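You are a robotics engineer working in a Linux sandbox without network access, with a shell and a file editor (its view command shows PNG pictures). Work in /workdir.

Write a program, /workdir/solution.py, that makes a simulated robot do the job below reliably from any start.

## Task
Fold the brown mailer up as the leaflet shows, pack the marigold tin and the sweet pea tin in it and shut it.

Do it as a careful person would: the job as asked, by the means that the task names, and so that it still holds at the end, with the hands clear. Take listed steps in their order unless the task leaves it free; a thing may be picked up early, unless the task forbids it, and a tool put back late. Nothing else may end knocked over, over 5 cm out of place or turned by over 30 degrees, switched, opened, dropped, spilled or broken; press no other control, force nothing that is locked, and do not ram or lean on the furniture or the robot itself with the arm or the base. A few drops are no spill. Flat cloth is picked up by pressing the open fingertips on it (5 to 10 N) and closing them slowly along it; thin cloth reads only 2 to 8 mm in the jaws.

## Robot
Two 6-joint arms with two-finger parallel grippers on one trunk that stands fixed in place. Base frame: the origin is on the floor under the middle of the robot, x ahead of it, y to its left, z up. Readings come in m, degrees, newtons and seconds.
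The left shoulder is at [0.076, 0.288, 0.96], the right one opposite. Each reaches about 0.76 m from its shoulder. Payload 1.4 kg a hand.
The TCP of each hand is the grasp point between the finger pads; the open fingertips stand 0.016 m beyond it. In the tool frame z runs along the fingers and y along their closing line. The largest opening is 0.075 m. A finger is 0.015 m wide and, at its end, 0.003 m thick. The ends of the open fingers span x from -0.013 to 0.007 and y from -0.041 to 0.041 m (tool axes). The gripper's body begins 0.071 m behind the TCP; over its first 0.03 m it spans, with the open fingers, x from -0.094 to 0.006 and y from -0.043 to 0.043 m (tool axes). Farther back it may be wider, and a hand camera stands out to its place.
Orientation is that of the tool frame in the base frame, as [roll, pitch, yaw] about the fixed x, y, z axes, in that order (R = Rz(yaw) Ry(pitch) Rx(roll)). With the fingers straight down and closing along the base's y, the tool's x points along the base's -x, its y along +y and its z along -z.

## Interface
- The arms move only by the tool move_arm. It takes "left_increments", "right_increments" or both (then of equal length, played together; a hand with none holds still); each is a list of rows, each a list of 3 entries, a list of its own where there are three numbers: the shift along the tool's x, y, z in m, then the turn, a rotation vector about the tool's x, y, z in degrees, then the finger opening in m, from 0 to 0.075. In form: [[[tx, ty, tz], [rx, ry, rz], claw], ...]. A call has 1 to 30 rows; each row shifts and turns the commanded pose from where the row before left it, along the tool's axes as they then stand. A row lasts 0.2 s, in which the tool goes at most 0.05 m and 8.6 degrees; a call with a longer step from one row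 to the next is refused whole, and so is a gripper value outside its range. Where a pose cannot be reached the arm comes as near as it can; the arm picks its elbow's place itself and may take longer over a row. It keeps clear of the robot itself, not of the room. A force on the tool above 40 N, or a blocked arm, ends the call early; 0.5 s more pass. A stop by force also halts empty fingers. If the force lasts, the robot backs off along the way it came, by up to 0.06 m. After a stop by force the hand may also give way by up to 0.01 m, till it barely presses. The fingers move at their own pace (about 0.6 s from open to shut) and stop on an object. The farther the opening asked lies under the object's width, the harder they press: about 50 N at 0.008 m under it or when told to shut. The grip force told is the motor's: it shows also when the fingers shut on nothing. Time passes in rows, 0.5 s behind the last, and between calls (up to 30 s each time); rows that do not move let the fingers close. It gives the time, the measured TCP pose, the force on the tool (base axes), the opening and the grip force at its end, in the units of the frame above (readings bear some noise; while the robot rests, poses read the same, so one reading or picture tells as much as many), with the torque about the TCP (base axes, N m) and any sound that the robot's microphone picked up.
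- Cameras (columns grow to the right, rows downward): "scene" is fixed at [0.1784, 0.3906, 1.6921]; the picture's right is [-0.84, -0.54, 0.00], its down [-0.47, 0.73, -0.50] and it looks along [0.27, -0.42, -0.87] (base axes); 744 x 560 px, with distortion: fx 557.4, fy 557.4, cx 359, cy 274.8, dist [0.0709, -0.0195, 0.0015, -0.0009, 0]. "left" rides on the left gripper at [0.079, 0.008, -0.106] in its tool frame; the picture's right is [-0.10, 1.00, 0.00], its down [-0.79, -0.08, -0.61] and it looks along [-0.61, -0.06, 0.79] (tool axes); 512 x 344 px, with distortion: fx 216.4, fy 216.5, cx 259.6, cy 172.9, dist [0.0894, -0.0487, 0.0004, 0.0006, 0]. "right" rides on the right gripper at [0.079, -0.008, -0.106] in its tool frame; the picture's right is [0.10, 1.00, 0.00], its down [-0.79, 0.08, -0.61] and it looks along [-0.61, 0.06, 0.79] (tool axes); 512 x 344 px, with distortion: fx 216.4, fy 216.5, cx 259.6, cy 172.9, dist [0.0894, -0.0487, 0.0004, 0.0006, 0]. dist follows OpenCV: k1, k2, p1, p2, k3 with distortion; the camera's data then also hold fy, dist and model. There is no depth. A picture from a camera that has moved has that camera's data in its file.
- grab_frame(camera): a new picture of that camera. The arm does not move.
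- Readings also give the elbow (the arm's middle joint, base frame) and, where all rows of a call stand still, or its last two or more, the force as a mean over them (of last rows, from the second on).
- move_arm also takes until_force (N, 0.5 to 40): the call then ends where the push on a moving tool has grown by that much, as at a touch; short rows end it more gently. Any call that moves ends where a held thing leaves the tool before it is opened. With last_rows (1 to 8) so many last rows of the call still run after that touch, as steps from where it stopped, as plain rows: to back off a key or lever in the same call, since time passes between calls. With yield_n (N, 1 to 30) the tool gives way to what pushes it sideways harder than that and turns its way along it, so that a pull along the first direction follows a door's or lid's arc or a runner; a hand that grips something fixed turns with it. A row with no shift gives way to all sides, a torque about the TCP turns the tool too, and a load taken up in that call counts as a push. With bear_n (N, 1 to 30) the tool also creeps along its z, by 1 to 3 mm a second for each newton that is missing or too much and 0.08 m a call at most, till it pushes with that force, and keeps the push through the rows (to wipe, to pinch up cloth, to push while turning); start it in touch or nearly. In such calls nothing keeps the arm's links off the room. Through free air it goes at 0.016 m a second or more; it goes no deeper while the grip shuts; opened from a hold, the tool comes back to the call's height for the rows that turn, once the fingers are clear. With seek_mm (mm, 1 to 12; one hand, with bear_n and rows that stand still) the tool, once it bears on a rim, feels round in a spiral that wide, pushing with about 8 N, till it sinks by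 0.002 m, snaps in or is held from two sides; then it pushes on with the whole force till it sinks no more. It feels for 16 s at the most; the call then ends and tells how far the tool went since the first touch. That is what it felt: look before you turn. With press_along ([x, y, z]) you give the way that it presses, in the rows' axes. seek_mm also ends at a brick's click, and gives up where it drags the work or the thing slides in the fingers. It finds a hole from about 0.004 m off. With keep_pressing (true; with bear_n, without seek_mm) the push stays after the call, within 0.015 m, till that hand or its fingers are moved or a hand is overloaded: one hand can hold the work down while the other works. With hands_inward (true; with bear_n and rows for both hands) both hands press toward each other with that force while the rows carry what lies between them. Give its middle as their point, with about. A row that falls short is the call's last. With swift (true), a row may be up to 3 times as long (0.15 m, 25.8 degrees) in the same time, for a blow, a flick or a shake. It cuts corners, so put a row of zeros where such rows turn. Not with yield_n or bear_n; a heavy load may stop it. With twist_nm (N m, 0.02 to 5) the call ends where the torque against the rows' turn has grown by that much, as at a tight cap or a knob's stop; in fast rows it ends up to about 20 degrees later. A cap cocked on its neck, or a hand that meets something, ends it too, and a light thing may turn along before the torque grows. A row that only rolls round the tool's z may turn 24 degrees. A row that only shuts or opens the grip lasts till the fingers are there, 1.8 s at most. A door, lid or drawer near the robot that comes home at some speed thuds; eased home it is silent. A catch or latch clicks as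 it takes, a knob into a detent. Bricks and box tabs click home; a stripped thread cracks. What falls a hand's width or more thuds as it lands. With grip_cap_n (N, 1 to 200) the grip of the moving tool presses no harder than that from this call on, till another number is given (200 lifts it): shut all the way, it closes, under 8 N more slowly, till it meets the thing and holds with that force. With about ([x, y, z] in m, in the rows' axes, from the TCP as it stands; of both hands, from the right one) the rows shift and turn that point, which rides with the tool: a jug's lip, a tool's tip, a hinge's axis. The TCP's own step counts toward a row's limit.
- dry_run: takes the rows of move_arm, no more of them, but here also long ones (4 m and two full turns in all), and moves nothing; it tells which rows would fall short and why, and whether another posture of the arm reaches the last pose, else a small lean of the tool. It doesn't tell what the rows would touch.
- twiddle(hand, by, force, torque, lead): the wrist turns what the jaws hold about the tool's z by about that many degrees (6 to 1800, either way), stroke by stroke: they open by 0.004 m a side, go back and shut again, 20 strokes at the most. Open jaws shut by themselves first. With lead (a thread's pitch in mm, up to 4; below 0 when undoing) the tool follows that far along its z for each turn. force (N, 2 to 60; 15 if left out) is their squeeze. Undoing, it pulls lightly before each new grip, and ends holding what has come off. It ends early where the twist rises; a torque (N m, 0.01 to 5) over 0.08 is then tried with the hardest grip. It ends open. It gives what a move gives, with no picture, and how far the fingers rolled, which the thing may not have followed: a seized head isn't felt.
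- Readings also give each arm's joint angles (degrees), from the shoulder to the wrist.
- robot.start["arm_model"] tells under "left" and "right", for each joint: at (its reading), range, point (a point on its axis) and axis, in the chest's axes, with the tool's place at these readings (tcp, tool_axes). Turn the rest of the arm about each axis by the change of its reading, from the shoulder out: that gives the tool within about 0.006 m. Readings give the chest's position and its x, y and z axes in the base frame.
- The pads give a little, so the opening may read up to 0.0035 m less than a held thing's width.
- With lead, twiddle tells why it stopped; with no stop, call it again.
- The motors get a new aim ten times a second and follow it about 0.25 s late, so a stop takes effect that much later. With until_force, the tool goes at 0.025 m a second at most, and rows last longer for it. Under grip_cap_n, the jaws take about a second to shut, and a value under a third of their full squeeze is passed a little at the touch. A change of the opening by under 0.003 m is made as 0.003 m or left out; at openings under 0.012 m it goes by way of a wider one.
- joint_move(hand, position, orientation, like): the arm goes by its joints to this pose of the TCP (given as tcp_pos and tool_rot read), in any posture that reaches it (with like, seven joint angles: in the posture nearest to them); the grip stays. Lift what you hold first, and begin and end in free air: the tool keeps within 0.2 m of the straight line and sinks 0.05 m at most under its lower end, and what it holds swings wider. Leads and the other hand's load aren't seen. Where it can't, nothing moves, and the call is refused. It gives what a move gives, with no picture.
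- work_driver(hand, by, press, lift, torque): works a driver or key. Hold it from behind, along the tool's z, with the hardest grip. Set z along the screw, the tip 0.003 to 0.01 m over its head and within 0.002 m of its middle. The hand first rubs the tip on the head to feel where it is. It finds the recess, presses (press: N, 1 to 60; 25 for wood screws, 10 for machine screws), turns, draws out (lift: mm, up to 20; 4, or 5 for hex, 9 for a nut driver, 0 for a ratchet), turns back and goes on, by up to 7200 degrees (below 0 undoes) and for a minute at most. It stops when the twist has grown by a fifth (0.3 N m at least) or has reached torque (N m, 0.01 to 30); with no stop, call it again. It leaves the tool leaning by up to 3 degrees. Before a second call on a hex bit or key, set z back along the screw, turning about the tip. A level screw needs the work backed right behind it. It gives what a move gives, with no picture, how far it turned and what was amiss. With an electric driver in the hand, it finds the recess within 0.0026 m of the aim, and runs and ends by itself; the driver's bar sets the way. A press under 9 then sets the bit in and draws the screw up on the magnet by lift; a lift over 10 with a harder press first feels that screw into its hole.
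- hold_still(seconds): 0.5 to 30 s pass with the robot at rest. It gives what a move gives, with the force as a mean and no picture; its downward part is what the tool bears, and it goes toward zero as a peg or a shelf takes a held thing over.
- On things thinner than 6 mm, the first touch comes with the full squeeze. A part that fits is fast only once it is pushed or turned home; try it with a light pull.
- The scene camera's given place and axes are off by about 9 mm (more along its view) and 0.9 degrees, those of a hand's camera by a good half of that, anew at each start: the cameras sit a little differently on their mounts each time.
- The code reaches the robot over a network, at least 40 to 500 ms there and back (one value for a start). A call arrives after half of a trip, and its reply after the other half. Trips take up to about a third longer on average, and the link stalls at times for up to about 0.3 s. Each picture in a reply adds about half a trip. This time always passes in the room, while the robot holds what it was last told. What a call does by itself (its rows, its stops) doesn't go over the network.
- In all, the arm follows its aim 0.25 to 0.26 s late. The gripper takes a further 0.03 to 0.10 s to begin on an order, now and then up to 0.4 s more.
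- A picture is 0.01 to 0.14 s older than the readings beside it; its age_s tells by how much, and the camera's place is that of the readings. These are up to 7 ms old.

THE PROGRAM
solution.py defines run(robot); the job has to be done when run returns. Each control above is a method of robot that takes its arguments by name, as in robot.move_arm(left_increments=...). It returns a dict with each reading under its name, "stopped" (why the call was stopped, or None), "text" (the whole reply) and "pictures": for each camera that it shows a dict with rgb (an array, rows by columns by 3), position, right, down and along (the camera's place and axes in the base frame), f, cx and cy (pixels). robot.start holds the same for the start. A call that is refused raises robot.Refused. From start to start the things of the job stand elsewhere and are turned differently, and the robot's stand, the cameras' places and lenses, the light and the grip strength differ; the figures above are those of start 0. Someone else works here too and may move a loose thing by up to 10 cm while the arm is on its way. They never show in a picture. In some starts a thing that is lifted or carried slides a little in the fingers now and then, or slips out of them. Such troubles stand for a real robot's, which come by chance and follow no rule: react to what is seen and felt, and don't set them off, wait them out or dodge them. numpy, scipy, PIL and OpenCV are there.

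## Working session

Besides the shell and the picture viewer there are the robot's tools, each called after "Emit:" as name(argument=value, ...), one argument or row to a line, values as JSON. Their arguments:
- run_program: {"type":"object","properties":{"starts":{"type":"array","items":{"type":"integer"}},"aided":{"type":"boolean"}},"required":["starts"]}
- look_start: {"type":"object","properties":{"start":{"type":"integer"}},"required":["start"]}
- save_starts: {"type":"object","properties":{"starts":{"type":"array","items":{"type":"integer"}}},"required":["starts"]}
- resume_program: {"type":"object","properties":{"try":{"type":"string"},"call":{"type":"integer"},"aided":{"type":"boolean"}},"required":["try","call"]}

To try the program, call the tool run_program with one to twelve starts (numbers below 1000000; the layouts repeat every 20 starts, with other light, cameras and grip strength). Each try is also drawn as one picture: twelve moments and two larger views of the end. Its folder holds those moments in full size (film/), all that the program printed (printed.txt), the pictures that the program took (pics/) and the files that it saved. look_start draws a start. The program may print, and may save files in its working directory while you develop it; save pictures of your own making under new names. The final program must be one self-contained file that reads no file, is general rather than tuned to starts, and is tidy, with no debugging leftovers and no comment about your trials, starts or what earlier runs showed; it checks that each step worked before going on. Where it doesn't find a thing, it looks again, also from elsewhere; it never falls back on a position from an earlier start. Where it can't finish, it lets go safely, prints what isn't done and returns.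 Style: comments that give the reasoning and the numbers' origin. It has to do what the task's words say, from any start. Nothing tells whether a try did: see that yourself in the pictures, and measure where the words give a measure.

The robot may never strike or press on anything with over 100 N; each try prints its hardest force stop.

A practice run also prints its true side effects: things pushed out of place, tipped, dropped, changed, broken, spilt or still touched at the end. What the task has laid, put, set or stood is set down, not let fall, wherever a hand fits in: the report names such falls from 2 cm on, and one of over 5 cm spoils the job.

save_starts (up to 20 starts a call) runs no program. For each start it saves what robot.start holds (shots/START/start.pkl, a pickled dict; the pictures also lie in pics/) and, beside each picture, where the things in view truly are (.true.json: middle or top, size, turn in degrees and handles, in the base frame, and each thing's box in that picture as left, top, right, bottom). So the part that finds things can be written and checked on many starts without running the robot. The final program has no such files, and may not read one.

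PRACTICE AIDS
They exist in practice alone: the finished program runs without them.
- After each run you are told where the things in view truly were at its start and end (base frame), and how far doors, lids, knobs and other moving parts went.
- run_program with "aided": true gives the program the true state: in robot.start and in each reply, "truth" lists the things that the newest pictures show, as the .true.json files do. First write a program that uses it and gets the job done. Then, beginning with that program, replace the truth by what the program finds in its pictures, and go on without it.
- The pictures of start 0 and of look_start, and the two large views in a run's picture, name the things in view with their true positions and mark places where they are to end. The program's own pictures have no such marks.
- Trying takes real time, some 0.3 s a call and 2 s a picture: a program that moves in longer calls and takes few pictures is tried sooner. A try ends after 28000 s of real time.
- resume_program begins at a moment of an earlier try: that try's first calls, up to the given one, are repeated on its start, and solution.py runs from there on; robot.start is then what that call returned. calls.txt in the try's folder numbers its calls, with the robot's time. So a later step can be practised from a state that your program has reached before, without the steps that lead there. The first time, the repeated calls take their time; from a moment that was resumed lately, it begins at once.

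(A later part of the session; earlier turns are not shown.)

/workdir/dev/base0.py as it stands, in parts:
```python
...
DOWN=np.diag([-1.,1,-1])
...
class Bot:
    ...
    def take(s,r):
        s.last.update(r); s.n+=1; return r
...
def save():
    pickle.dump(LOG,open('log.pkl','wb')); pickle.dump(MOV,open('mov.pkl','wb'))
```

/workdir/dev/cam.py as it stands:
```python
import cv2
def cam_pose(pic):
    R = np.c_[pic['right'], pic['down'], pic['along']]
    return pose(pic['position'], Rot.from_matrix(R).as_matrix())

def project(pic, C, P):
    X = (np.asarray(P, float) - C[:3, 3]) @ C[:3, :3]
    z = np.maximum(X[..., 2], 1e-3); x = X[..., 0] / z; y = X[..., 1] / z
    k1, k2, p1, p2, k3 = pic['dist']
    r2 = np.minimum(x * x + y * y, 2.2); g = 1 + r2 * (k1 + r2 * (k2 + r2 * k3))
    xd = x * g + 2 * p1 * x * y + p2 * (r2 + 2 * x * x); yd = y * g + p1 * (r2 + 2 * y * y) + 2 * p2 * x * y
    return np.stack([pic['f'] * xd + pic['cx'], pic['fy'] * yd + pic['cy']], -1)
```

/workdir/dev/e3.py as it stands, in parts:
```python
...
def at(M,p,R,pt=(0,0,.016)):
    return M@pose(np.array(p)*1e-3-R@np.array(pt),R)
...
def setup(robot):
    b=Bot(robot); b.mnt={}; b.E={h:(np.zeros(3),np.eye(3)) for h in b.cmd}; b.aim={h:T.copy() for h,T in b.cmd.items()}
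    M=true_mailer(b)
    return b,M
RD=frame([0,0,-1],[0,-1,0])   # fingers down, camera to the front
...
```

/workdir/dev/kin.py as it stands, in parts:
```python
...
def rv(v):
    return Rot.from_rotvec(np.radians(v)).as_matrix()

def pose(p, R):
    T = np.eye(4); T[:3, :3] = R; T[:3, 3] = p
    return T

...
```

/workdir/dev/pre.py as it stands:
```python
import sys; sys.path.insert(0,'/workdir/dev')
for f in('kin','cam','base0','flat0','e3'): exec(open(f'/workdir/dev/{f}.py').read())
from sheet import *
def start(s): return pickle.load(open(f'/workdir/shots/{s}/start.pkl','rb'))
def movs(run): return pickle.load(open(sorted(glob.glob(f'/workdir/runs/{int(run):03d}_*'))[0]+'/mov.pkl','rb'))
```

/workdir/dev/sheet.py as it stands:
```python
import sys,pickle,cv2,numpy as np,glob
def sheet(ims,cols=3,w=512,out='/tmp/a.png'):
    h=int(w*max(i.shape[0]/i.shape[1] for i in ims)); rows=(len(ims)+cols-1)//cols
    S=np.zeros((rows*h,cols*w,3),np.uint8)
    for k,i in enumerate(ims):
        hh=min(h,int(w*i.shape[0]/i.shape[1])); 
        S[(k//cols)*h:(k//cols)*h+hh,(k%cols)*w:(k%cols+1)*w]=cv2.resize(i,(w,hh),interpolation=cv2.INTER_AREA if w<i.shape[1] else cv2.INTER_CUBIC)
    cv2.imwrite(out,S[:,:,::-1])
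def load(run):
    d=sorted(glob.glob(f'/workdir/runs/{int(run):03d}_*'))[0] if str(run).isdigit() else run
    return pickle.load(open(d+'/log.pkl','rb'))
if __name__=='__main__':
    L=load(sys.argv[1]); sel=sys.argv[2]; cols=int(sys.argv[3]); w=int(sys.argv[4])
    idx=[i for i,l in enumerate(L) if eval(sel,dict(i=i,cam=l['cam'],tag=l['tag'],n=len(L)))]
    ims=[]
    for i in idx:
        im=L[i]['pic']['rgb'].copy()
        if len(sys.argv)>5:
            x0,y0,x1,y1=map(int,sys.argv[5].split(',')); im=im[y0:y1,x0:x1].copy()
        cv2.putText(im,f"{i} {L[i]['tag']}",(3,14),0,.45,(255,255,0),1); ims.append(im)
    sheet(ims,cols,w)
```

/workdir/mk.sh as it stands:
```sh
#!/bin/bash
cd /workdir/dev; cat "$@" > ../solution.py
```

```bash
cd /workdir/dev; cat > /tmp/t2.py <<'E'
exec(open('/workdir/dev/pre.py').read())
k=0
for m in movs(14):
    h=m['h']; r=m['r']
    if m.get('tag')=='free': continue
    k+=1
    if k in(1,2,3,4,5,28,29,30,31,32,33): print(h,m.get('tag'),m['cmd'][:3,3].round(3).tolist(),r[h+'_tcp_pos'],r[h+'_joint angles'],r[h+'_wrist_force'],[(a,r[a]) for a in r if 'reach' in a])
E
python3 /tmp/t2.py | cut -c1-330
```

```text
left None [0.308, 0.192, 0.835] [0.3087, 0.1915, 0.836] [11.6, 11.8, 0.0, 127.8, 33.8, 76.9, 25.6] [-2.8, -0.5, 1.1] []
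left None [0.201, 0.167, 0.785] [0.2007, 0.1671, 0.7854] [24.6, 3.1, 0.0, 155.0, 12.9, 77.8, 38.7] [4.3, 0.7, -1.1] []
left press [0.201, 0.167, 0.73] [0.2023, 0.1652, 0.7638] [25.0, 9.5, 0.0, 156.6, 4.2, 77.9, 39.2] [0.4, 0.5, 1.6] [('left hand out of reach, approached as far as the arm can', "row 4 (row 4: the arm would meet the robot's body; short by 0.008 m and 0.0 degrees)")]
left press [0.197, 0.157, 0.719] [0.2023, 0.1652, 0.7638] [25.0, 9.5, 0.0, 156.6, 4.2, 77.9, 39.2] [0.7, 0.7, 1.5] [('left hand out of reach, approached as far as the arm can', "row 1 (row 1: the arm would meet the robot's body; short by 0.008 m and 2.0 degrees)")]
left press [0.21, 0.173, 0.729] [0.2149, 0.1821, 0.7705] [16.5, 7.9, 0.0, 157.1, 4.9, 74.1, 34.1] [1.4, -2.7, -2.0] []
left None [0.3, 0.45, 1.0] [0.293, 0.4319, 1.0158] [-27.2, 11.4, 0.0, 84.3, 87.5, 88.0, -21.8] [-3.7, -2.6, -2.8] [('left hand out of reach, approached as far as the arm can', 'row 14 (row 14: joint 4 at its end (1 is at the shoulder); short by 0.016 m and 1.0 degrees)')]
right None [0.365, -0.049, 0.835] [0.3666, -0.052, 0.8362] [31.2, 37.5, 0.0, 89.3, 48.4, 76.2, 18.7] [0.8, -1.0, -0.1] []
right None [0.258, -0.074, 0.785] [0.2578, -0.0761, 0.7813] [37.7, 25.8, 0.0, 124.1, 24.3, 76.8, 25.4] [3.4, 1.4, -1.1] []
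right press [0.258, -0.074, 0.73] [0.2612, -0.0736, 0.7549] [37.0, 30.8, 0.0, 124.8, 18.1, 75.6, 25.3] [-1.9, -6.7, 23.1] []
right press [0.254, -0.064, 0.72] [0.2611, -0.0732, 0.7547] [37.1, 30.8, 0.0, 124.9, 17.7, 75.5, 25.0] [2.4, -5.9, 25.0] [('right hand out of reach, approached as far as the arm can', "row 2 (row 2: the arm would meet the robot's body; short by 0.008 m and 3.0 degrees)")]
right press [0.258, -0.076, 0.736] [0.2618, -0.0739, 0.7561] [37.8, 31.6, 0.0, 122.5, 21.3, 77.2, 24.8] [-1.6, -2.1, 9.4] []
```

```bash
cd /workdir; ls runs/014_start17/film; python3 -c "
from PIL import Image
im=Image.open('runs/014_start17/film.png'); print(im.size); im.crop((0,im.size[1]*55//100,im.size[0],im.size[1])).save('/tmp/a.png')"
```

```text
00_0s.png
01_18s.png
02_29s.png
03_48s.png
04_66s.png
05_82s.png
06_93s.png
07_112s.png
08_133s.png
09_157s.png
10_176s.png
11_199s.png
(1280, 1000)
```

View /tmp/a.png

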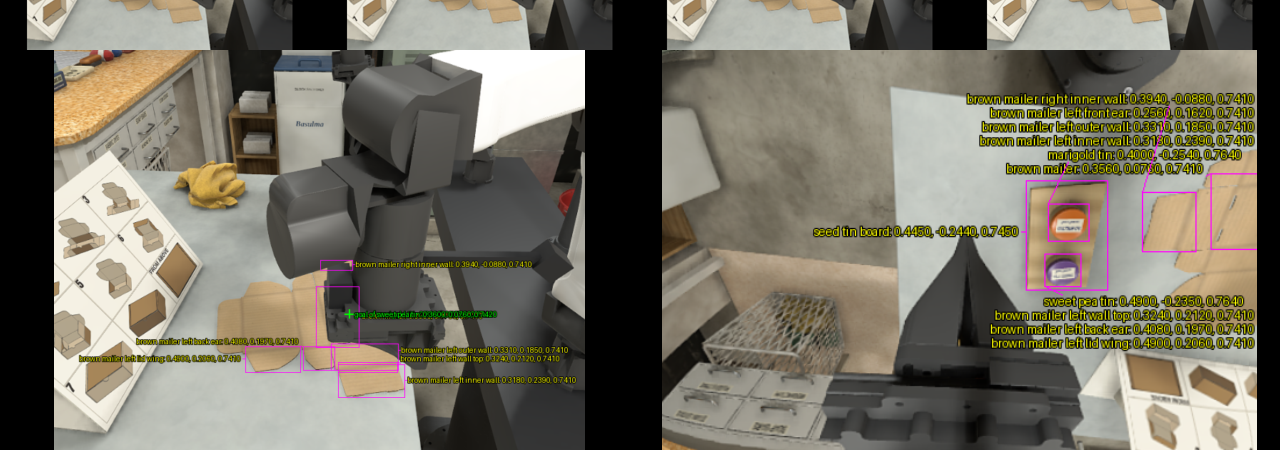

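```bash
cd /workdir/dev; cat > e6r.py <<'E'
import re
def run(robot):
    b,M=setup(robot); rng=np.random.default_rng(0); Z=[[0,0,0],[0,0,0],0.]
    b.go('right',pose([.35,-.4,.95],DOWN))
    out=open('map.txt','w'); h='left'
    for yaw,tilt in((0,0),(-90,0),(60,0),(-90,20)):
        R=rv([0,-tilt,0])@rv([0,0,yaw])@DOWN
        for z in(.755,.80,.85):
            line=[]
            for y in(-.05,.05,.15,.25,.35):
                c=b.cmd[h].copy(); rows=b.rows(h,[pose([.32,y,z],R)],0.,v=1,w=200); rows+=b.rows(h,[pose([.32-.008*28,y,z],R)],0.,v=.00801); b.cmd[h]=c
                t=robot.dry_run(left_increments=rows)['text']; m=re.search(r'row (\d+): (.*?);',t)
                line.append('%.3f %s'%(.32-.008*(int(m.group(1))-1),m.group(2)[-9:]) if m else 'ok')
            print(yaw,tilt,z,line,file=out)
    out.close()
    def go(h,T,tag,**kw):
        rows=b.rows(h,[T],0.,**kw)+[Z]*3
        r=b.take(robot.move_arm(**{h+'_increments':rows}))
        MOV.append(dict(h=h,tag=tag,cmd=b.cmd[h].copy(),r={k:v for k,v in r.items() if k.startswith(h)}))
    for h,sg in(('left',1),('right',-1)):
        R=rv([0,-15*sg,0])@RD; P=np.array((-170,150,0) if sg>0 else (170,100,0))
        b.go(h,at(M,P+(0,0,80),R),op=0)
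        for i in range(12):
            go(h,at(M,P+(0,0,80)+rng.uniform(-30,30,3),rv(rng.uniform(-12,12,3))@R),'free')
        b.go(h,at(M,P+(0,0,30),R))
        go(h,at(M,P+(0,0,-25),R),'press',v=.008)
        for i in range(24):
            go(h,at(M,P+(0,0,-26)+rng.uniform(-12,12,3),rv(rng.uniform(-4,4,3))@R),'press',v=.01)
        b.go(h,[at(M,P+(0,0,60),R),pose([.3,sg*.4,.95],DOWN)])
    save()
E
../mk.sh kin.py cam.py base0.py flat0.py e3.py e6r.py
```

```text
(no output)
```

Emit:
run_program(
  starts=[17],
  aided=true,
)

```text
start 17: the program ran to its end; ended at 163 s after 141 calls; force stops 0; side effects: none; picture: runs/015_start17/film.png
truly, at the start (base frame, m): brown mailer middle [0.356, 0.076, 0.741], turned -77.0 degrees; marigold tin middle [0.4, -0.254, 0.764], turned -82.0 degrees; brown mailer inside top [0.36, 0.076, 0.742], turned -77.0 degrees; sweet pea tin middle [0.49, -0.235, 0.764], turned -74.0 degrees; brown mailer front wall middle [0.279, 0.058, 0.741], turned to 0.0 degrees (shut 90.0, open 0.0); brown mailer left front ear middle [0.256, 0.162, 0.741], turned to -0.0 degrees (shut 90.0, open 0.0); brown mailer left outer wall middle [0.331, 0.185, 0.741], turned to -0.0 degrees (shut 90.0, open 0.0); brown mailer left wall top middle [0.324, 0.212, 0.741], turned to 0.0 degrees (shut 90.0, open 0.0); brown mailer back wall middle [0.434, 0.094, 0.741], turned to -0.0 degrees (shut 90.0, open 0.0); brown mailer left back ear middle [0.408, 0.197, 0.741], turned to 0.0 degrees (shut 90.0, open 0.0); brown mailer right front ear middle [0.304, -0.046, 0.741], turned to -0.0 degrees (shut 90.0, open 0.0); brown mailer right outer wall middle [0.381, -0.034, 0.741], turned to -0.0 degrees (shut 90.0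, open 0.0); brown mailer left inner wall middle [0.318, 0.239, 0.741], turned to 0.0 degrees (shut 90.0, open 0.0); seed tin board middle [0.445, -0.244, 0.745], turned -78.0 degrees; brown mailer right wall top middle [0.388, -0.061, 0.741], turned to 0.0 degrees (shut 90.0, open 0.0); brown mailer right back ear middle [0.456, -0.011, 0.741], turned to 0.0 degrees (shut 90.0, open 0.0)
truly, at the end (base frame, m): brown mailer middle [0.356, 0.076, 0.741], turned -77.0 degrees; marigold tin middle [0.4, -0.254, 0.764], turned -82.0 degrees; brown mailer inside top [0.36, 0.076, 0.742], turned -77.0 degrees; sweet pea tin middle [0.49, -0.235, 0.764], turned -74.0 degrees; brown mailer left inner wall middle [0.318, 0.239, 0.741], turned to 0.0 degrees (shut 90.0, open 0.0); seed tin board middle [0.445, -0.244, 0.745], turned -78.0 degrees; brown mailer left wall top middle [0.324, 0.212, 0.741], turned to 0.0 degrees (shut 90.0, open 0.0); brown mailer left outer wall middle [0.331, 0.185, 0.741], turned to -0.0 degrees (shut 90.0, open 0.0); brown mailer left back ear middle [0.408, 0.197, 0.741], turned to 0.0 degrees (shut 90.0, open 0.0); brown mailer left front ear middle [0.256, 0.162, 0.741], turned to -0.0 degrees (shut 90.0, open 0.0); brown mailer left lid wing middle [0.49, 0.206, 0.741], turned to 0.0 degrees (shut 90.0, open 0.0); brown mailer right inner wall middle [0.394, -0.088, 0.741], turned to 0.0 degrees (shut 90.0, open 0.0); brown mailer back wall middle [0.434, 0.094, 0.741], turned to -0.0 degrees (shut 90.0, open 0.0); brown mailer right wall top middle [0.388, -0.061, 0.741], turned to 0.0 degrees (shut 90.0, open 0.0); brown mailer front wall middle [0.279, 0.058, 0.741], turned to 0.0 degrees (shut 90.0, open 0.0); brown mailer right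 front ear middle [0.304, -0.046, 0.741], turned to -0.0 degrees (shut 90.0, open 0.0)
truly, parts that move: brown mailer front wall turns from 90 (shut) to 0 (open) degrees: 0 at the start, 0 to 0 on the way, 0 at the end; brown mailer left front ear turns from 90 (shut) to 0 (open) degrees: -0 at the start, -0 to -0 on the way, -0 at the end; brown mailer left outer wall turns from 90 (shut) to 0 (open) degrees: -0 at the start, -0 to -0 on the way, -0 at the end; brown mailer left wall top turns from 90 (shut) to 0 (open) degrees: 0 at the start, 0 to 0 on the way, 0 at the end; brown mailer back wall turns from 90 (shut) to 0 (open) degrees: -0 at the start, -0 to -0 on the way, -0 at the end; brown mailer left back ear turns from 90 (shut) to 0 (open) degrees: 0 at the start, 0 to 0 on the way, 0 at the end; brown mailer right front ear turns from 90 (shut) to 0 (open) degrees: -0 at the start, -0 to -0 on the way, -0 at the end; brown mailer right outer wall turns from 90 (shut) to 0 (open) degrees: -0 at the start, -0 to -0 on the way, -0 at the end
```

```bash
cd /workdir/dev; cat ../runs/015*/map.txt; sed -i 's/movs(14)/movs(15)/' /tmp/t.py; python3 /tmp/t.py 2>/dev/null
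```

```text
0 0 0.755 ["0.160 ot's body", "0.160 ot's body", "0.160 ot's body", "0.200 ot's body", "0.200 ot's body"]
0 0 0.8 ["0.160 ot's body", "0.168 ot's body", "0.168 ot's body", "0.200 ot's body", "0.168 ot's body"]
0 0 0.85 ["0.168 ot's body", "0.160 ot's body", "0.160 ot's body", "0.208 ot's body", "0.184 ot's body"]
-90 0 0.755 ["0.224 ot's body", "0.224 ot's body", "0.224 ot's body", "0.224 ot's body", "0.224 ot's body"]
-90 0 0.8 ["0.224 ot's body", "0.224 ot's body", "0.224 ot's body", "0.224 ot's body", "0.224 ot's body"]
-90 0 0.85 ["0.200 ot's body", "0.200 ot's body", "0.200 ot's body", "0.200 ot's body", "0.200 ot's body"]
60 0 0.755 ['0.224 shoulder)', "0.216 ot's body", "0.216 ot's body", "0.216 ot's body", "0.216 ot's body"]
60 0 0.8 ['0.224 shoulder)', "0.216 ot's body", "0.216 ot's body", "0.216 ot's body", "0.216 ot's body"]
60 0 0.85 ['0.224 shoulder)', "0.200 ot's body", "0.200 ot's body", "0.200 ot's body", "0.200 ot's body"]
-90 20 0.755 ["0.240 ot's body", "0.240 ot's body", "0.240 ot's body", "0.240 ot's body", "0.240 ot's body"]
-90 20 0.8 ["0.240 ot's body", "0.240 ot's body", "0.240 ot's body", "0.240 ot's body", "0.240 ot's body"]
-90 20 0.85 ["0.216 ot's body", "0.216 ot's body", "0.216 ot's body", "0.216 ot's body", "0.216 ot's body"]
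left 0 lag +0.19(0.09) --0.18(0.14) max 0.34
left 1 lag +0.81(0.34) --0.77(0.24) max 1.29
left 2 lag +0.33(0.20) --0.53(0.72) max 1.44
left 3 lag +0.10(0.37) --0.19(0.22) max 0.46
left 4 lag +0.32(0.10) --0.49(0.16) max 0.79
left 5 lag +0.40(0.11) --0.46(0.13) max 0.62
  kp 0 [70.05  0.1 ] 0.33 F only [70.43  0.11] 0.32 dq 0.8 0.6
  kp 1 [47.36  1.24] 0.95 F only [46.86  1.26] 0.98 dq 3.1 0.9
  kp 2 [98.33 -0.18] 0.8 F only [101.14  -0.22] 0.82 dq 0.8 0.6
  kp 3 [16.98  0.3 ] 0.85 F only [17.06  0.3 ] 0.88 dq -4.1 1.7
  kp 4 [11.87  0.01] 0.14 F only [12.01  0.03] 0.18 dq 0.3 1.1
  kp 5 [9.19 0.02] 0.05 F only [5.09 0.01] 0.06 dq 0.1 0.7
right 0 lag +-1.63(1.20) --2.12(0.99) max 3.2
right 1 lag +8.73(6.83) -3.82(3.10) max 16.8
right 2 lag +-20.59(13.05) --15.48(14.59) max 36.35
right 3 lag +9.70(8.62) -12.53(7.73) max 21.65
right 4 lag +-3.49(2.46) --4.37(2.24) max 6.01
right 5 lag +3.55(1.48) -1.12(2.12) max 4.98
  kp 0 [69.94  1.78] 0.34 F only [70.87  1.83] 0.37 dq -1.2 0.4
  kp 1 [-7.8   7.59] 1.4 F only [-8.59  7.94] 1.5 dq 9.4 2.7
  kp 2 [5.37 3.5 ] 1.42 F only [5.86 3.83] 1.51 dq -12.4 5.5
  kp 3 [-4.14 -0.79] 1.02 F only [-5.01 -0.47] 1.1 dq 5.9 3.7
  kp 4 [7.21 0.82] 0.14 F only [4.99 0.73] 0.17 dq -3.5 1.2
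  kp 5 [ 5.88 -0.56] 0.06 F only [ 2.43 -0.28] 0.04 dq 4.4 0.7
```

```bash
cd /workdir; ls; ls dev runs; cat mk.sh; cat dev/kin.py dev/cam.py dev/base0.py
```

```text
dev
mk.sh
pics
runs
shots
solution.py
start0
dev:
base0.py
cam.py
e1.py
e2.py
e3.py
e3r.py
e4r.py
e5r.py
e6r.py
flat0.py
kin.py
pre.py
sheet.py

runs:
002_start5
003_start5
004_start5
005_start5
006_start5
007_start5
008_start5
009_start5
010_start5
011_start12
011_start17
012_start17
013_start17
014_start17
015_start17
#!/bin/bash
cd /workdir/dev; cat "$@" > ../solution.py
import numpy as np
from scipy.spatial.transform import Rotation as Rot

def rv(v):
    return Rot.from_rotvec(np.radians(v)).as_matrix()

def pose(p, R):
    T = np.eye(4); T[:3, :3] = R; T[:3, 3] = p
    return T

def inv(T):
    return pose(-T[:3, :3].T @ T[:3, 3], T[:3, :3].T)

def unit(v):
    v = np.asarray(v, float)
    return v / np.linalg.norm(v)

def rotvec(R):
    return Rot.from_matrix(R).as_rotvec()

def axis_rot(a, t):
    x, y, z = a; c = np.cos(t); s = np.sin(t); C = 1 - c
    return np.array([[c+x*x*C, x*y*C-z*s, x*z*C+y*s], [y*x*C+z*s, c+y*y*C, y*z*C-x*s], [z*x*C-y*s, z*y*C+x*s, c+z*z*C]])

J6 = [0, 1, 3, 4, 5, 6]
class Chain:
    def __init__(s, start, hand):
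        m = start['arm_model'][hand]
        o = np.array(start['chest position']); A = np.array(start['chest axes']).T
        s.at = np.array(m['at'])[J6]; s.rng = np.array(m['range'])[J6]
        s.pt = np.array(m['point'])[J6] @ A.T + o
        s.ax = np.array([unit(A @ np.array(a)) for a in np.array(m['axis'])[J6]])
        s.T0 = pose(A @ np.array(m['tcp']) + o, Rot.from_matrix(A @ np.array(m['tool_axes']).T).as_matrix())
    def fk(s, q, full=False):
        R = np.eye(3); p = np.zeros(3); P = []; W = []
        for i in range(6):
            P.append(R @ s.pt[i] + p); W.append(R @ s.ax[i])
            Ri = axis_rot(s.ax[i], np.radians(q[i] - s.at[i]))
            p = p + R @ (s.pt[i] - Ri @ s.pt[i]); R = R @ Ri
        T = pose(p, R) @ s.T0
        return (T, np.array(P), np.array(W)) if full else T
    def jac(s, q):
        T, P, W = s.fk(q, True)
        return T, np.vstack([np.cross(W, T[:3, 3] - P).T, W.T])
    def ik(s, Tg, q=None, n=60):
        q = np.array(s.at if q is None else q, float)
        w = np.array([1, 1, 1, .2, .2, .2])
        for _ in range(n):
            T, J = s.jac(q)
            e = np.r_[Tg[:3, 3] - T[:3, 3], rotvec(Tg[:3, :3] @ T[:3, :3].T)] * w
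            if np.linalg.norm(e) < 1e-4: break
            J = J * w[:, None]
            d = np.degrees(np.linalg.solve(J.T @ J + 2e-5 * np.eye(6), J.T @ e))
            d *= min(1, 20 / max(abs(d).max(), 1e-9))
            q = np.clip(q + d, s.rng[:, 0], s.rng[:, 1])
        return q, np.linalg.norm(e)
    def margin(s, q):
        return np.minimum(q - s.rng[:, 0], s.rng[:, 1] - q)
import cv2
def cam_pose(pic):
    R = np.c_[pic['right'], pic['down'], pic['along']]
    return pose(pic['position'], Rot.from_matrix(R).as_matrix())

def project(pic, C, P):
    X = (np.asarray(P, float) - C[:3, 3]) @ C[:3, :3]
    z = np.maximum(X[..., 2], 1e-3); x = X[..., 0] / z; y = X[..., 1] / z
    k1, k2, p1, p2, k3 = pic['dist']
    r2 = np.minimum(x * x + y * y, 2.2); g = 1 + r2 * (k1 + r2 * (k2 + r2 * k3))
    xd = x * g + 2 * p1 * x * y + p2 * (r2 + 2 * x * x); yd = y * g + p1 * (r2 + 2 * y * y) + 2 * p2 * x * y
    return np.stack([pic['f'] * xd + pic['cx'], pic['fy'] * yd + pic['cy']], -1)
import pickle, cv2
KNOWN=('stopped','text','t','truth','pictures',"left joints allow a turn about the tool's z of","right joints allow a turn about the tool's z of"); LOG=[]; MOV=[]
def meas(r,h):
    return pose(r[h+'_tcp_pos'], Rot.from_euler('xyz', r[h+'_tool_rot'], degrees=True).as_matrix())
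DOWN=np.diag([-1.,1,-1])
def frame(z,x):
    z=unit(z); x=np.asarray(x,float); x=unit(x-z*(x@z)); return np.c_[x,np.cross(z,x),z]
class Bot:
    def __init__(s,robot,st=None):
        s.r=robot; st=st or robot.start; s.last=dict(st)
        s.cmd={h:meas(st,h) for h in('left','right')}
        s.op={h:min(.075,st[h+'_opening']) for h in('left','right')}
        if 'arm_model' in st: s.ch={h:Chain(st,h) for h in s.cmd}
        s.n=0
    def take(s,r):
        s.last.update(r); s.n+=1; return r
    def T(s,h): return meas(s.last,h)
    def q(s,h): return np.array(s.last[h+'_joint angles'])[J6]
    def rows(s,h,Ts,op,v=.03,w=8):
        out=[]; A=s.cmd[h]
        for B in Ts:
            d=B[:3,3]-A[:3,3]; r=rotvec(A[:3,:3].T@B[:3,:3])
            n=max(1,int(np.ceil(max(np.linalg.norm(d)/v,np.degrees(np.linalg.norm(r))/w))))
            for i in range(n):
                R=A[:3,:3]@Rot.from_rotvec(r*i/n).as_matrix()
                out.append([(R.T@d/n).tolist(),np.degrees(r/n).tolist(),op])
            A=B
        s.cmd[h]=A.copy(); return out
    def go(s,h,Ts,op=None,v=.03,w=8,**kw):
        if isinstance(Ts,np.ndarray): Ts=[Ts]
        if op is not None: s.op[h]=op
        rows=s.rows(h,Ts,s.op[h],v,w)
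        for i in range(0,len(rows),30):
            r=s.take(s.r.move_arm(**{h+'_increments':rows[i:i+30]},**kw))
            MOV.append(dict(h=h,cmd=s.cmd[h].copy(),kw=kw,last=i+30>=len(rows),r={k:v for k,v in r.items() if k.startswith(h) or k=='t'}))
            extra=[k for k in r if k not in KNOWN and not k.startswith(('left_','right_','chest'))]
            if extra: print('EXTRA',h,{k:r[k] for k in extra})
            if r['stopped']: print('STOP',h,r['stopped']); break
        return r
    def settle(s,h,T,n=2):
        for _ in range(n):
            M=s.T(h); C=s.cmd[h].copy()
            C[:3,3]+=T[:3,3]-M[:3,3]; C[:3,:3]=T[:3,:3]@M[:3,:3].T@C[:3,:3]
            s.go(h,C)
    def snap(s,cam,tag=''):
        r=s.r.grab_frame(camera=cam); s.n+=1
        LOG.append(dict(cam=cam,tag=tag,pic=r['pictures'][cam],truth=r.get('truth'),state={k:v for k,v in s.last.items() if k not in('pictures','truth','text')},cmd={h:T.copy() for h,T in s.cmd.items()}))
        s.last['truth']=r.get('truth')
        return r['pictures'][cam]
    def thing(s,n):
        for t in s.last['truth']:
            if t['name']==n: return t
    def mailer(s):
        m=s.thing('brown mailer'); return pose([m['centre'][0],m['centre'][1],.74],rv([0,0,m['yaw']]))
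    def angles(s):
        return ' '.join('%s=%.0f'%(''.join(w[0] for w in t['name'].split()[2:]),t['now']) for t in s.last['truth'] if 'now' in t and abs(t['now'])>.5)
def save():
    pickle.dump(LOG,open('log.pkl','wb')); pickle.dump(MOV,open('mov.pkl','wb'))
```

```bash
cd /workdir; cat dev/flat0.py dev/e3.py dev/e3r.py dev/pre.py dev/sheet.py
```

```text
from scipy.optimize import least_squares
from scipy.ndimage import map_coordinates
half=[(10,-105.4),(83.5,-105.4),(110,-103),(133,-88.5),(133,-58),(137.8,-54),(142.7,-51.5),(193,-49.5),(193,49.5),(142.7,51.5),(137.8,54),(133,58),(133,88.5),(110,103),(83.5,105),(85,110),(95,115.5),(108,128),(122.5,152),(122.5,191),(80,205),(78,209.8),(75,210),(75,240),(70,251.5),(57,257)]
poly=np.array(half+[(-u,v) for u,v in half[::-1]])*1e-3
def samples(poly,step=.003):
    P=[];N=[]
    for a,b in zip(poly,np.roll(poly,-1,0)):
        l=np.linalg.norm(b-a)
        if l<.008: continue
        t=(b-a)/l
        for s in np.arange(.002,l-.002,step): P.append(a+t*s); N.append([t[1],-t[0]])
    return np.c_[P,np.full(len(P),.0016)],np.c_[N,np.zeros(len(P))]
FP,FN=samples(poly)
def brown(rgb):
    f=cv2.GaussianBlur(rgb.astype(np.float32),(0,0),.7)
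    return (f[...,0]-f[...,2])/(f.sum(2)+30), f.max(2)
def fit(p,C,M,P=FP,N=FN,ranges=(25,15,8,4,3,3)):
    B,V=brown(p['rgb']); Pw=P@M[:3,:3].T+M[:3,3]; Nw=N@M[:3,:3].T; C0=C
    for r in ranges:
        a=project(p,C,Pw); t=project(p,C,Pw+np.cross([0,0,1],Nw)*.001)-a; t/=np.linalg.norm(t,axis=1)[:,None]+1e-9
        n=np.c_[t[:,1],-t[:,0]]; n*=np.sign(((project(p,C,Pw+Nw*.001)-a)*n).sum(1))[:,None]
        s=np.arange(-r-2,r+2.01,.25); xy=a[:,None]+s[None,:,None]*n[:,None]
        pr=map_coordinates(B,[xy[...,1],xy[...,0]],order=1,cval=np.nan); pv=map_coordinates(V,[xy[...,1],xy[...,0]],order=1,cval=0)
        g=pr[:,:-8]-pr[:,8:]; g[np.isnan(g)]=0; g[np.minimum(pv[:,:-8],pv[:,8:])<90]=0
        k=g.argmax(1); ok=g.max(1)>.05; tg=a+s[4:-4][k][:,None]*n
        mk=lambda x:pose(C[:3,3]+x[:3],Rot.from_rotvec(x[3:]).as_matrix()@C[:3,:3])
        f=lambda x:np.r_[((project(p,mk(x),Pw[ok])-tg[ok])*n[ok]).sum(1),(mk(x)[:3,3]-C0[:3,3])/.02,rotvec(mk(x)[:3,:3]@C0[:3,:3].T)/.1]
        R=least_squares(f,np.zeros(6),loss='cauchy',f_scale=max(.5,r/6),x_scale=[1,1,1,5,5,5]); C=mk(R.x)
    return C,ok.sum(),np.median(abs(R.fun))
def apex(pic,c):
    g=pic['rgb'].astype(np.float32).mean(2); x,y=np.round(c).astype(int); r=16
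    w=cv2.resize(g[y-r:y+r+10,x-r:x+r],None,fx=4,fy=4,interpolation=cv2.INTER_CUBIC)
    lo=np.percentile(w[-24:],12); bg=np.median(w[:24]); m=(w<(lo+bg)/2).astype(np.uint8)
    n,lab=cv2.connectedComponents(m); k=np.bincount(lab[-1][lab[-1]>0]).argmax(); m=lab==k
    top=np.argmax(m.sum(1)>=6); xs=np.nonzero(m[top+2:top+6])[1]
    return np.array([x-r+(xs.mean()+.5)/4-.5,y-r+top/4-.5])
def mount(pic,T,op):
    C=inv(T)@cam_pose(pic); tips=np.array([[.0062,s*(op/2+.0012),.016] for s in(-1,1)])
    px=np.array([apex(pic,c) for c in project(pic,C,tips)])
    R=least_squares(lambda x:(project(pic,pose(C[:3,3]+x,C[:3,:3]),tips)-px).ravel(),np.zeros(3))
    return pose(C[:3,3]+R.x,C[:3,:3]),R.x,R.fun
np.set_printoptions(precision=1,suppress=True)
def true_mailer(b):
    m=b.thing('brown mailer'); A=[];B=[]
    ref={'front wall':(0,-53.5),'back wall':(0,53.5),'right outer wall':(85.7,0),'left outer wall':(-85.7,0)}
    ax=[np.array(t['axis'][:2])*{'back wall':1,'front wall':-1}[t['name'][13:]] for t in b.last['truth'] if t['name'][13:] in('back wall','front wall')]
    yaw=np.degrees(np.arctan2(ax[0][1],ax[0][0])) if ax else m['yaw']
    return pose([m['centre'][0],m['centre'][1],.74],rv([0,0,(yaw+m['yaw'])/2]))
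def look(b,h,M,tag=''):
    p=b.snap(h,tag); T=b.T(h); C,n,e=fit(p,T@b.mnt[h],M); Tt=C@inv(b.mnt[h])
    b.E[h]=(Tt[:3,3]-T[:3,3],Tt[:3,:3]@T[:3,:3].T)
def rd(b,h,T):
    d,R=b.E[h]; return pose(T[:3,3]-d,R.T@T[:3,:3])
def tr(b,h):
    d,R=b.E[h]; T=b.T(h); return pose(T[:3,3]+d,R@T[:3,:3])
def at(M,p,R,pt=(0,0,.016)):
    return M@pose(np.array(p)*1e-3-R@np.array(pt),R)
def rep(b,h,M,tag,pt=(0,0,.016)):
    T=inv(M)@tr(b,h); m=b.thing('brown mailer')
    print(b.n,tag,'tip',(T@np.r_[pt,1])[:3]*1e3,'F',M[:3,:3].T@b.last[h+'_wrist_force'],b.angles(),m and (m['centre'],m['yaw'],m['tilt']))
def mv(b,h,T,**kw):
    # relative to the last aim, so that the sag found by settling is kept
    T=rd(b,h,T); A=b.aim[h]; C=b.cmd[h]; b.aim[h]=T
    return b.go(h,pose(C[:3,3]+T[:3,3]-A[:3,3],T[:3,:3]@A[:3,:3].T@C[:3,:3]),**kw)
def to(b,h,T,n=2,**kw):
    mv(b,h,T,**kw); b.settle(h,rd(b,h,T),n)
def setup(robot):
    b=Bot(robot); b.mnt={}; b.E={h:(np.zeros(3),np.eye(3)) for h in b.cmd}; b.aim={h:T.copy() for h,T in b.cmd.items()}
    M=true_mailer(b)
    return b,M
RD=frame([0,0,-1],[0,-1,0])   # fingers down, camera to the front
def touch(b,h,M,p,R,pt=(0,0,.016),step=2,zmin=-8):
    # lower in steps till the tip stops following; the height error goes into the correction
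    z=p[2]; hist=[]
    while z>zmin:
        z-=step; mv(b,h,at(M,(p[0],p[1],z),R,pt)); zt=(inv(M)@tr(b,h)@np.r_[pt,1])[2]*1e3; hist.append((z,round(zt,1),b.last[h+'_wrist_force'][2]))
        if zt-z>3: break
    return z,zt
def tip(b,h,M,pt=(0,0,.016)): return (inv(M)@tr(b,h)@np.r_[pt,1])[:3]*1e3
def path(b,h,Ts,**kw):
    out=[]; A=b.aim[h]; C=b.cmd[h]
    for T in Ts:
        T=rd(b,h,T); out.append(pose(C[:3,3]+T[:3,3]-A[:3,3],T[:3,:3]@A[:3,:3].T@C[:3,:3])); b.aim[h]=T
    return b.go(h,out,**kw)
def hold(b,h,p,R,f=24):
    M=true_mailer(b); p=np.array(p,float)
    to(b,h,at(M,p+[0,0,30],R),1,op=0); look(b,h,M)
    to(b,h,at(M,p+[0,0,8],R),1)
    mv(b,h,at(M,p+[0,0,-f],R),v=.006); rep(b,h,M,'hold')
def catch(b,h,edge,out,R,pt,op=0,push=16):
    edge=np.array(edge,float); out=np.array(out,float); Z=np.array([0,0,1.])
    for k in range(3):
        M=true_mailer(b)
        to(b,h,at(M,edge+out*12+Z*20,R,pt),1,op=op); look(b,h,M)
        to(b,h,at(M,edge+out*6+Z*9,R,pt),2)
        z,zt=touch(b,h,M,edge+out*6+Z*9,R,pt)
        mv(b,h,at(M,edge-out*push+Z*(zt-7),R,pt),v=.008)
        mv(b,h,at(M,edge-out*(push-2)+Z*22,R,pt),v=.005); rep(b,h,M,'up',pt)
        if any(t.get('now',0)>1.5 for t in b.last['truth'] if t['name'] in b.watch): return M
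    save(); raise SystemExit
def arcp(hinge,out,th,r):
    return np.array(hinge,float)+r*(np.array(out)*np.cos(np.radians(th))+np.array([0,0,1.])*np.sin(np.radians(th)))
def run(robot):
    b,M=setup(robot)
    to(b,'left',at(M,(-160,0,80),RD),0); to(b,'right',at(M,(100,0,100),rv([0,0,45])@RD),0)
    for h in b.cmd:
        b.mnt[h],x,f=mount(b.snap(h),b.T(h),.075)
    U=25
    R=rv([6,0,0])@rv([0,0,90])@RD
    pt=R.T@np.array([0,.0023,0])+[0,0,.016]
    to(b,'right',at(M,(U+60,-115,60),R,pt),0,op=0)
    hold(b,'left',(U,28,0),rv([0,-30,0])@rv([-15,0,0])@rv([0,0,-20])@RD)
    b.watch=['brown mailer front wall']; h='right'
    M=catch(b,h,(U,-105.4,0),(0,-1,0),R,pt)
    H=(U,-53.5,1); O=(0,-1,0)
    for th,r in((30,42),(45,44),(60,44),(75,42),(90,40)):
        mv(b,h,at(M,arcp(H,O,th,r)+[0,0,4],R,pt),v=.008); rep(b,h,M,'arc%d'%th,pt)
    cur=90
    for top in(90,120,150,170,185,185):
        path(b,h,[at(M,arcp(H,O,th,38)+[0,0,3],R,pt) for th in np.linspace(cur,top,6)],v=.01)
        if top==150: mv(b,'left',at(M,(U,100,40),rv([0,-30,0])@rv([-15,0,0])@rv([0,0,-20])@RD)); hold(b,'left',(-50,110,0),rv([0,-30,0])@rv([-15,0,0])@rv([0,0,-20])@RD)
        rep(b,h,M,'top%d'%top,pt); b.snap('scene')
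        path(b,h,[at(M,arcp(H,O,th,38)+[0,0,3],R,pt) for th in np.linspace(top,60,6)]+[at(M,(U,-105,25),R,pt)],v=.01); rep(b,h,M,'back',pt); cur=60
    save()
import sys; sys.path.insert(0,'/workdir/dev')
for f in('kin','cam','base0','flat0','e3'): exec(open(f'/workdir/dev/{f}.py').read())
from sheet import *
def start(s): return pickle.load(open(f'/workdir/shots/{s}/start.pkl','rb'))
def movs(run): return pickle.load(open(sorted(glob.glob(f'/workdir/runs/{int(run):03d}_*'))[0]+'/mov.pkl','rb'))
import sys,pickle,cv2,numpy as np,glob
def sheet(ims,cols=3,w=512,out='/tmp/a.png'):
    h=int(w*max(i.shape[0]/i.shape[1] for i in ims)); rows=(len(ims)+cols-1)//cols
    S=np.zeros((rows*h,cols*w,3),np.uint8)
    for k,i in enumerate(ims):
        hh=min(h,int(w*i.shape[0]/i.shape[1])); 
        S[(k//cols)*h:(k//cols)*h+hh,(k%cols)*w:(k%cols+1)*w]=cv2.resize(i,(w,hh),interpolation=cv2.INTER_AREA if w<i.shape[1] else cv2.INTER_CUBIC)
    cv2.imwrite(out,S[:,:,::-1])
def load(run):
    d=sorted(glob.glob(f'/workdir/runs/{int(run):03d}_*'))[0] if str(run).isdigit() else run
    return pickle.load(open(d+'/log.pkl','rb'))
if __name__=='__main__':
    L=load(sys.argv[1]); sel=sys.argv[2]; cols=int(sys.argv[3]); w=int(sys.argv[4])
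    idx=[i for i,l in enumerate(L) if eval(sel,dict(i=i,cam=l['cam'],tag=l['tag'],n=len(L)))]
    ims=[]
    for i in idx:
        im=L[i]['pic']['rgb'].copy()
        if len(sys.argv)>5:
            x0,y0,x1,y1=map(int,sys.argv[5].split(',')); im=im[y0:y1,x0:x1].copy()
        cv2.putText(im,f"{i} {L[i]['tag']}",(3,14),0,.45,(255,255,0),1); ims.append(im)
    sheet(ims,cols,w)
```

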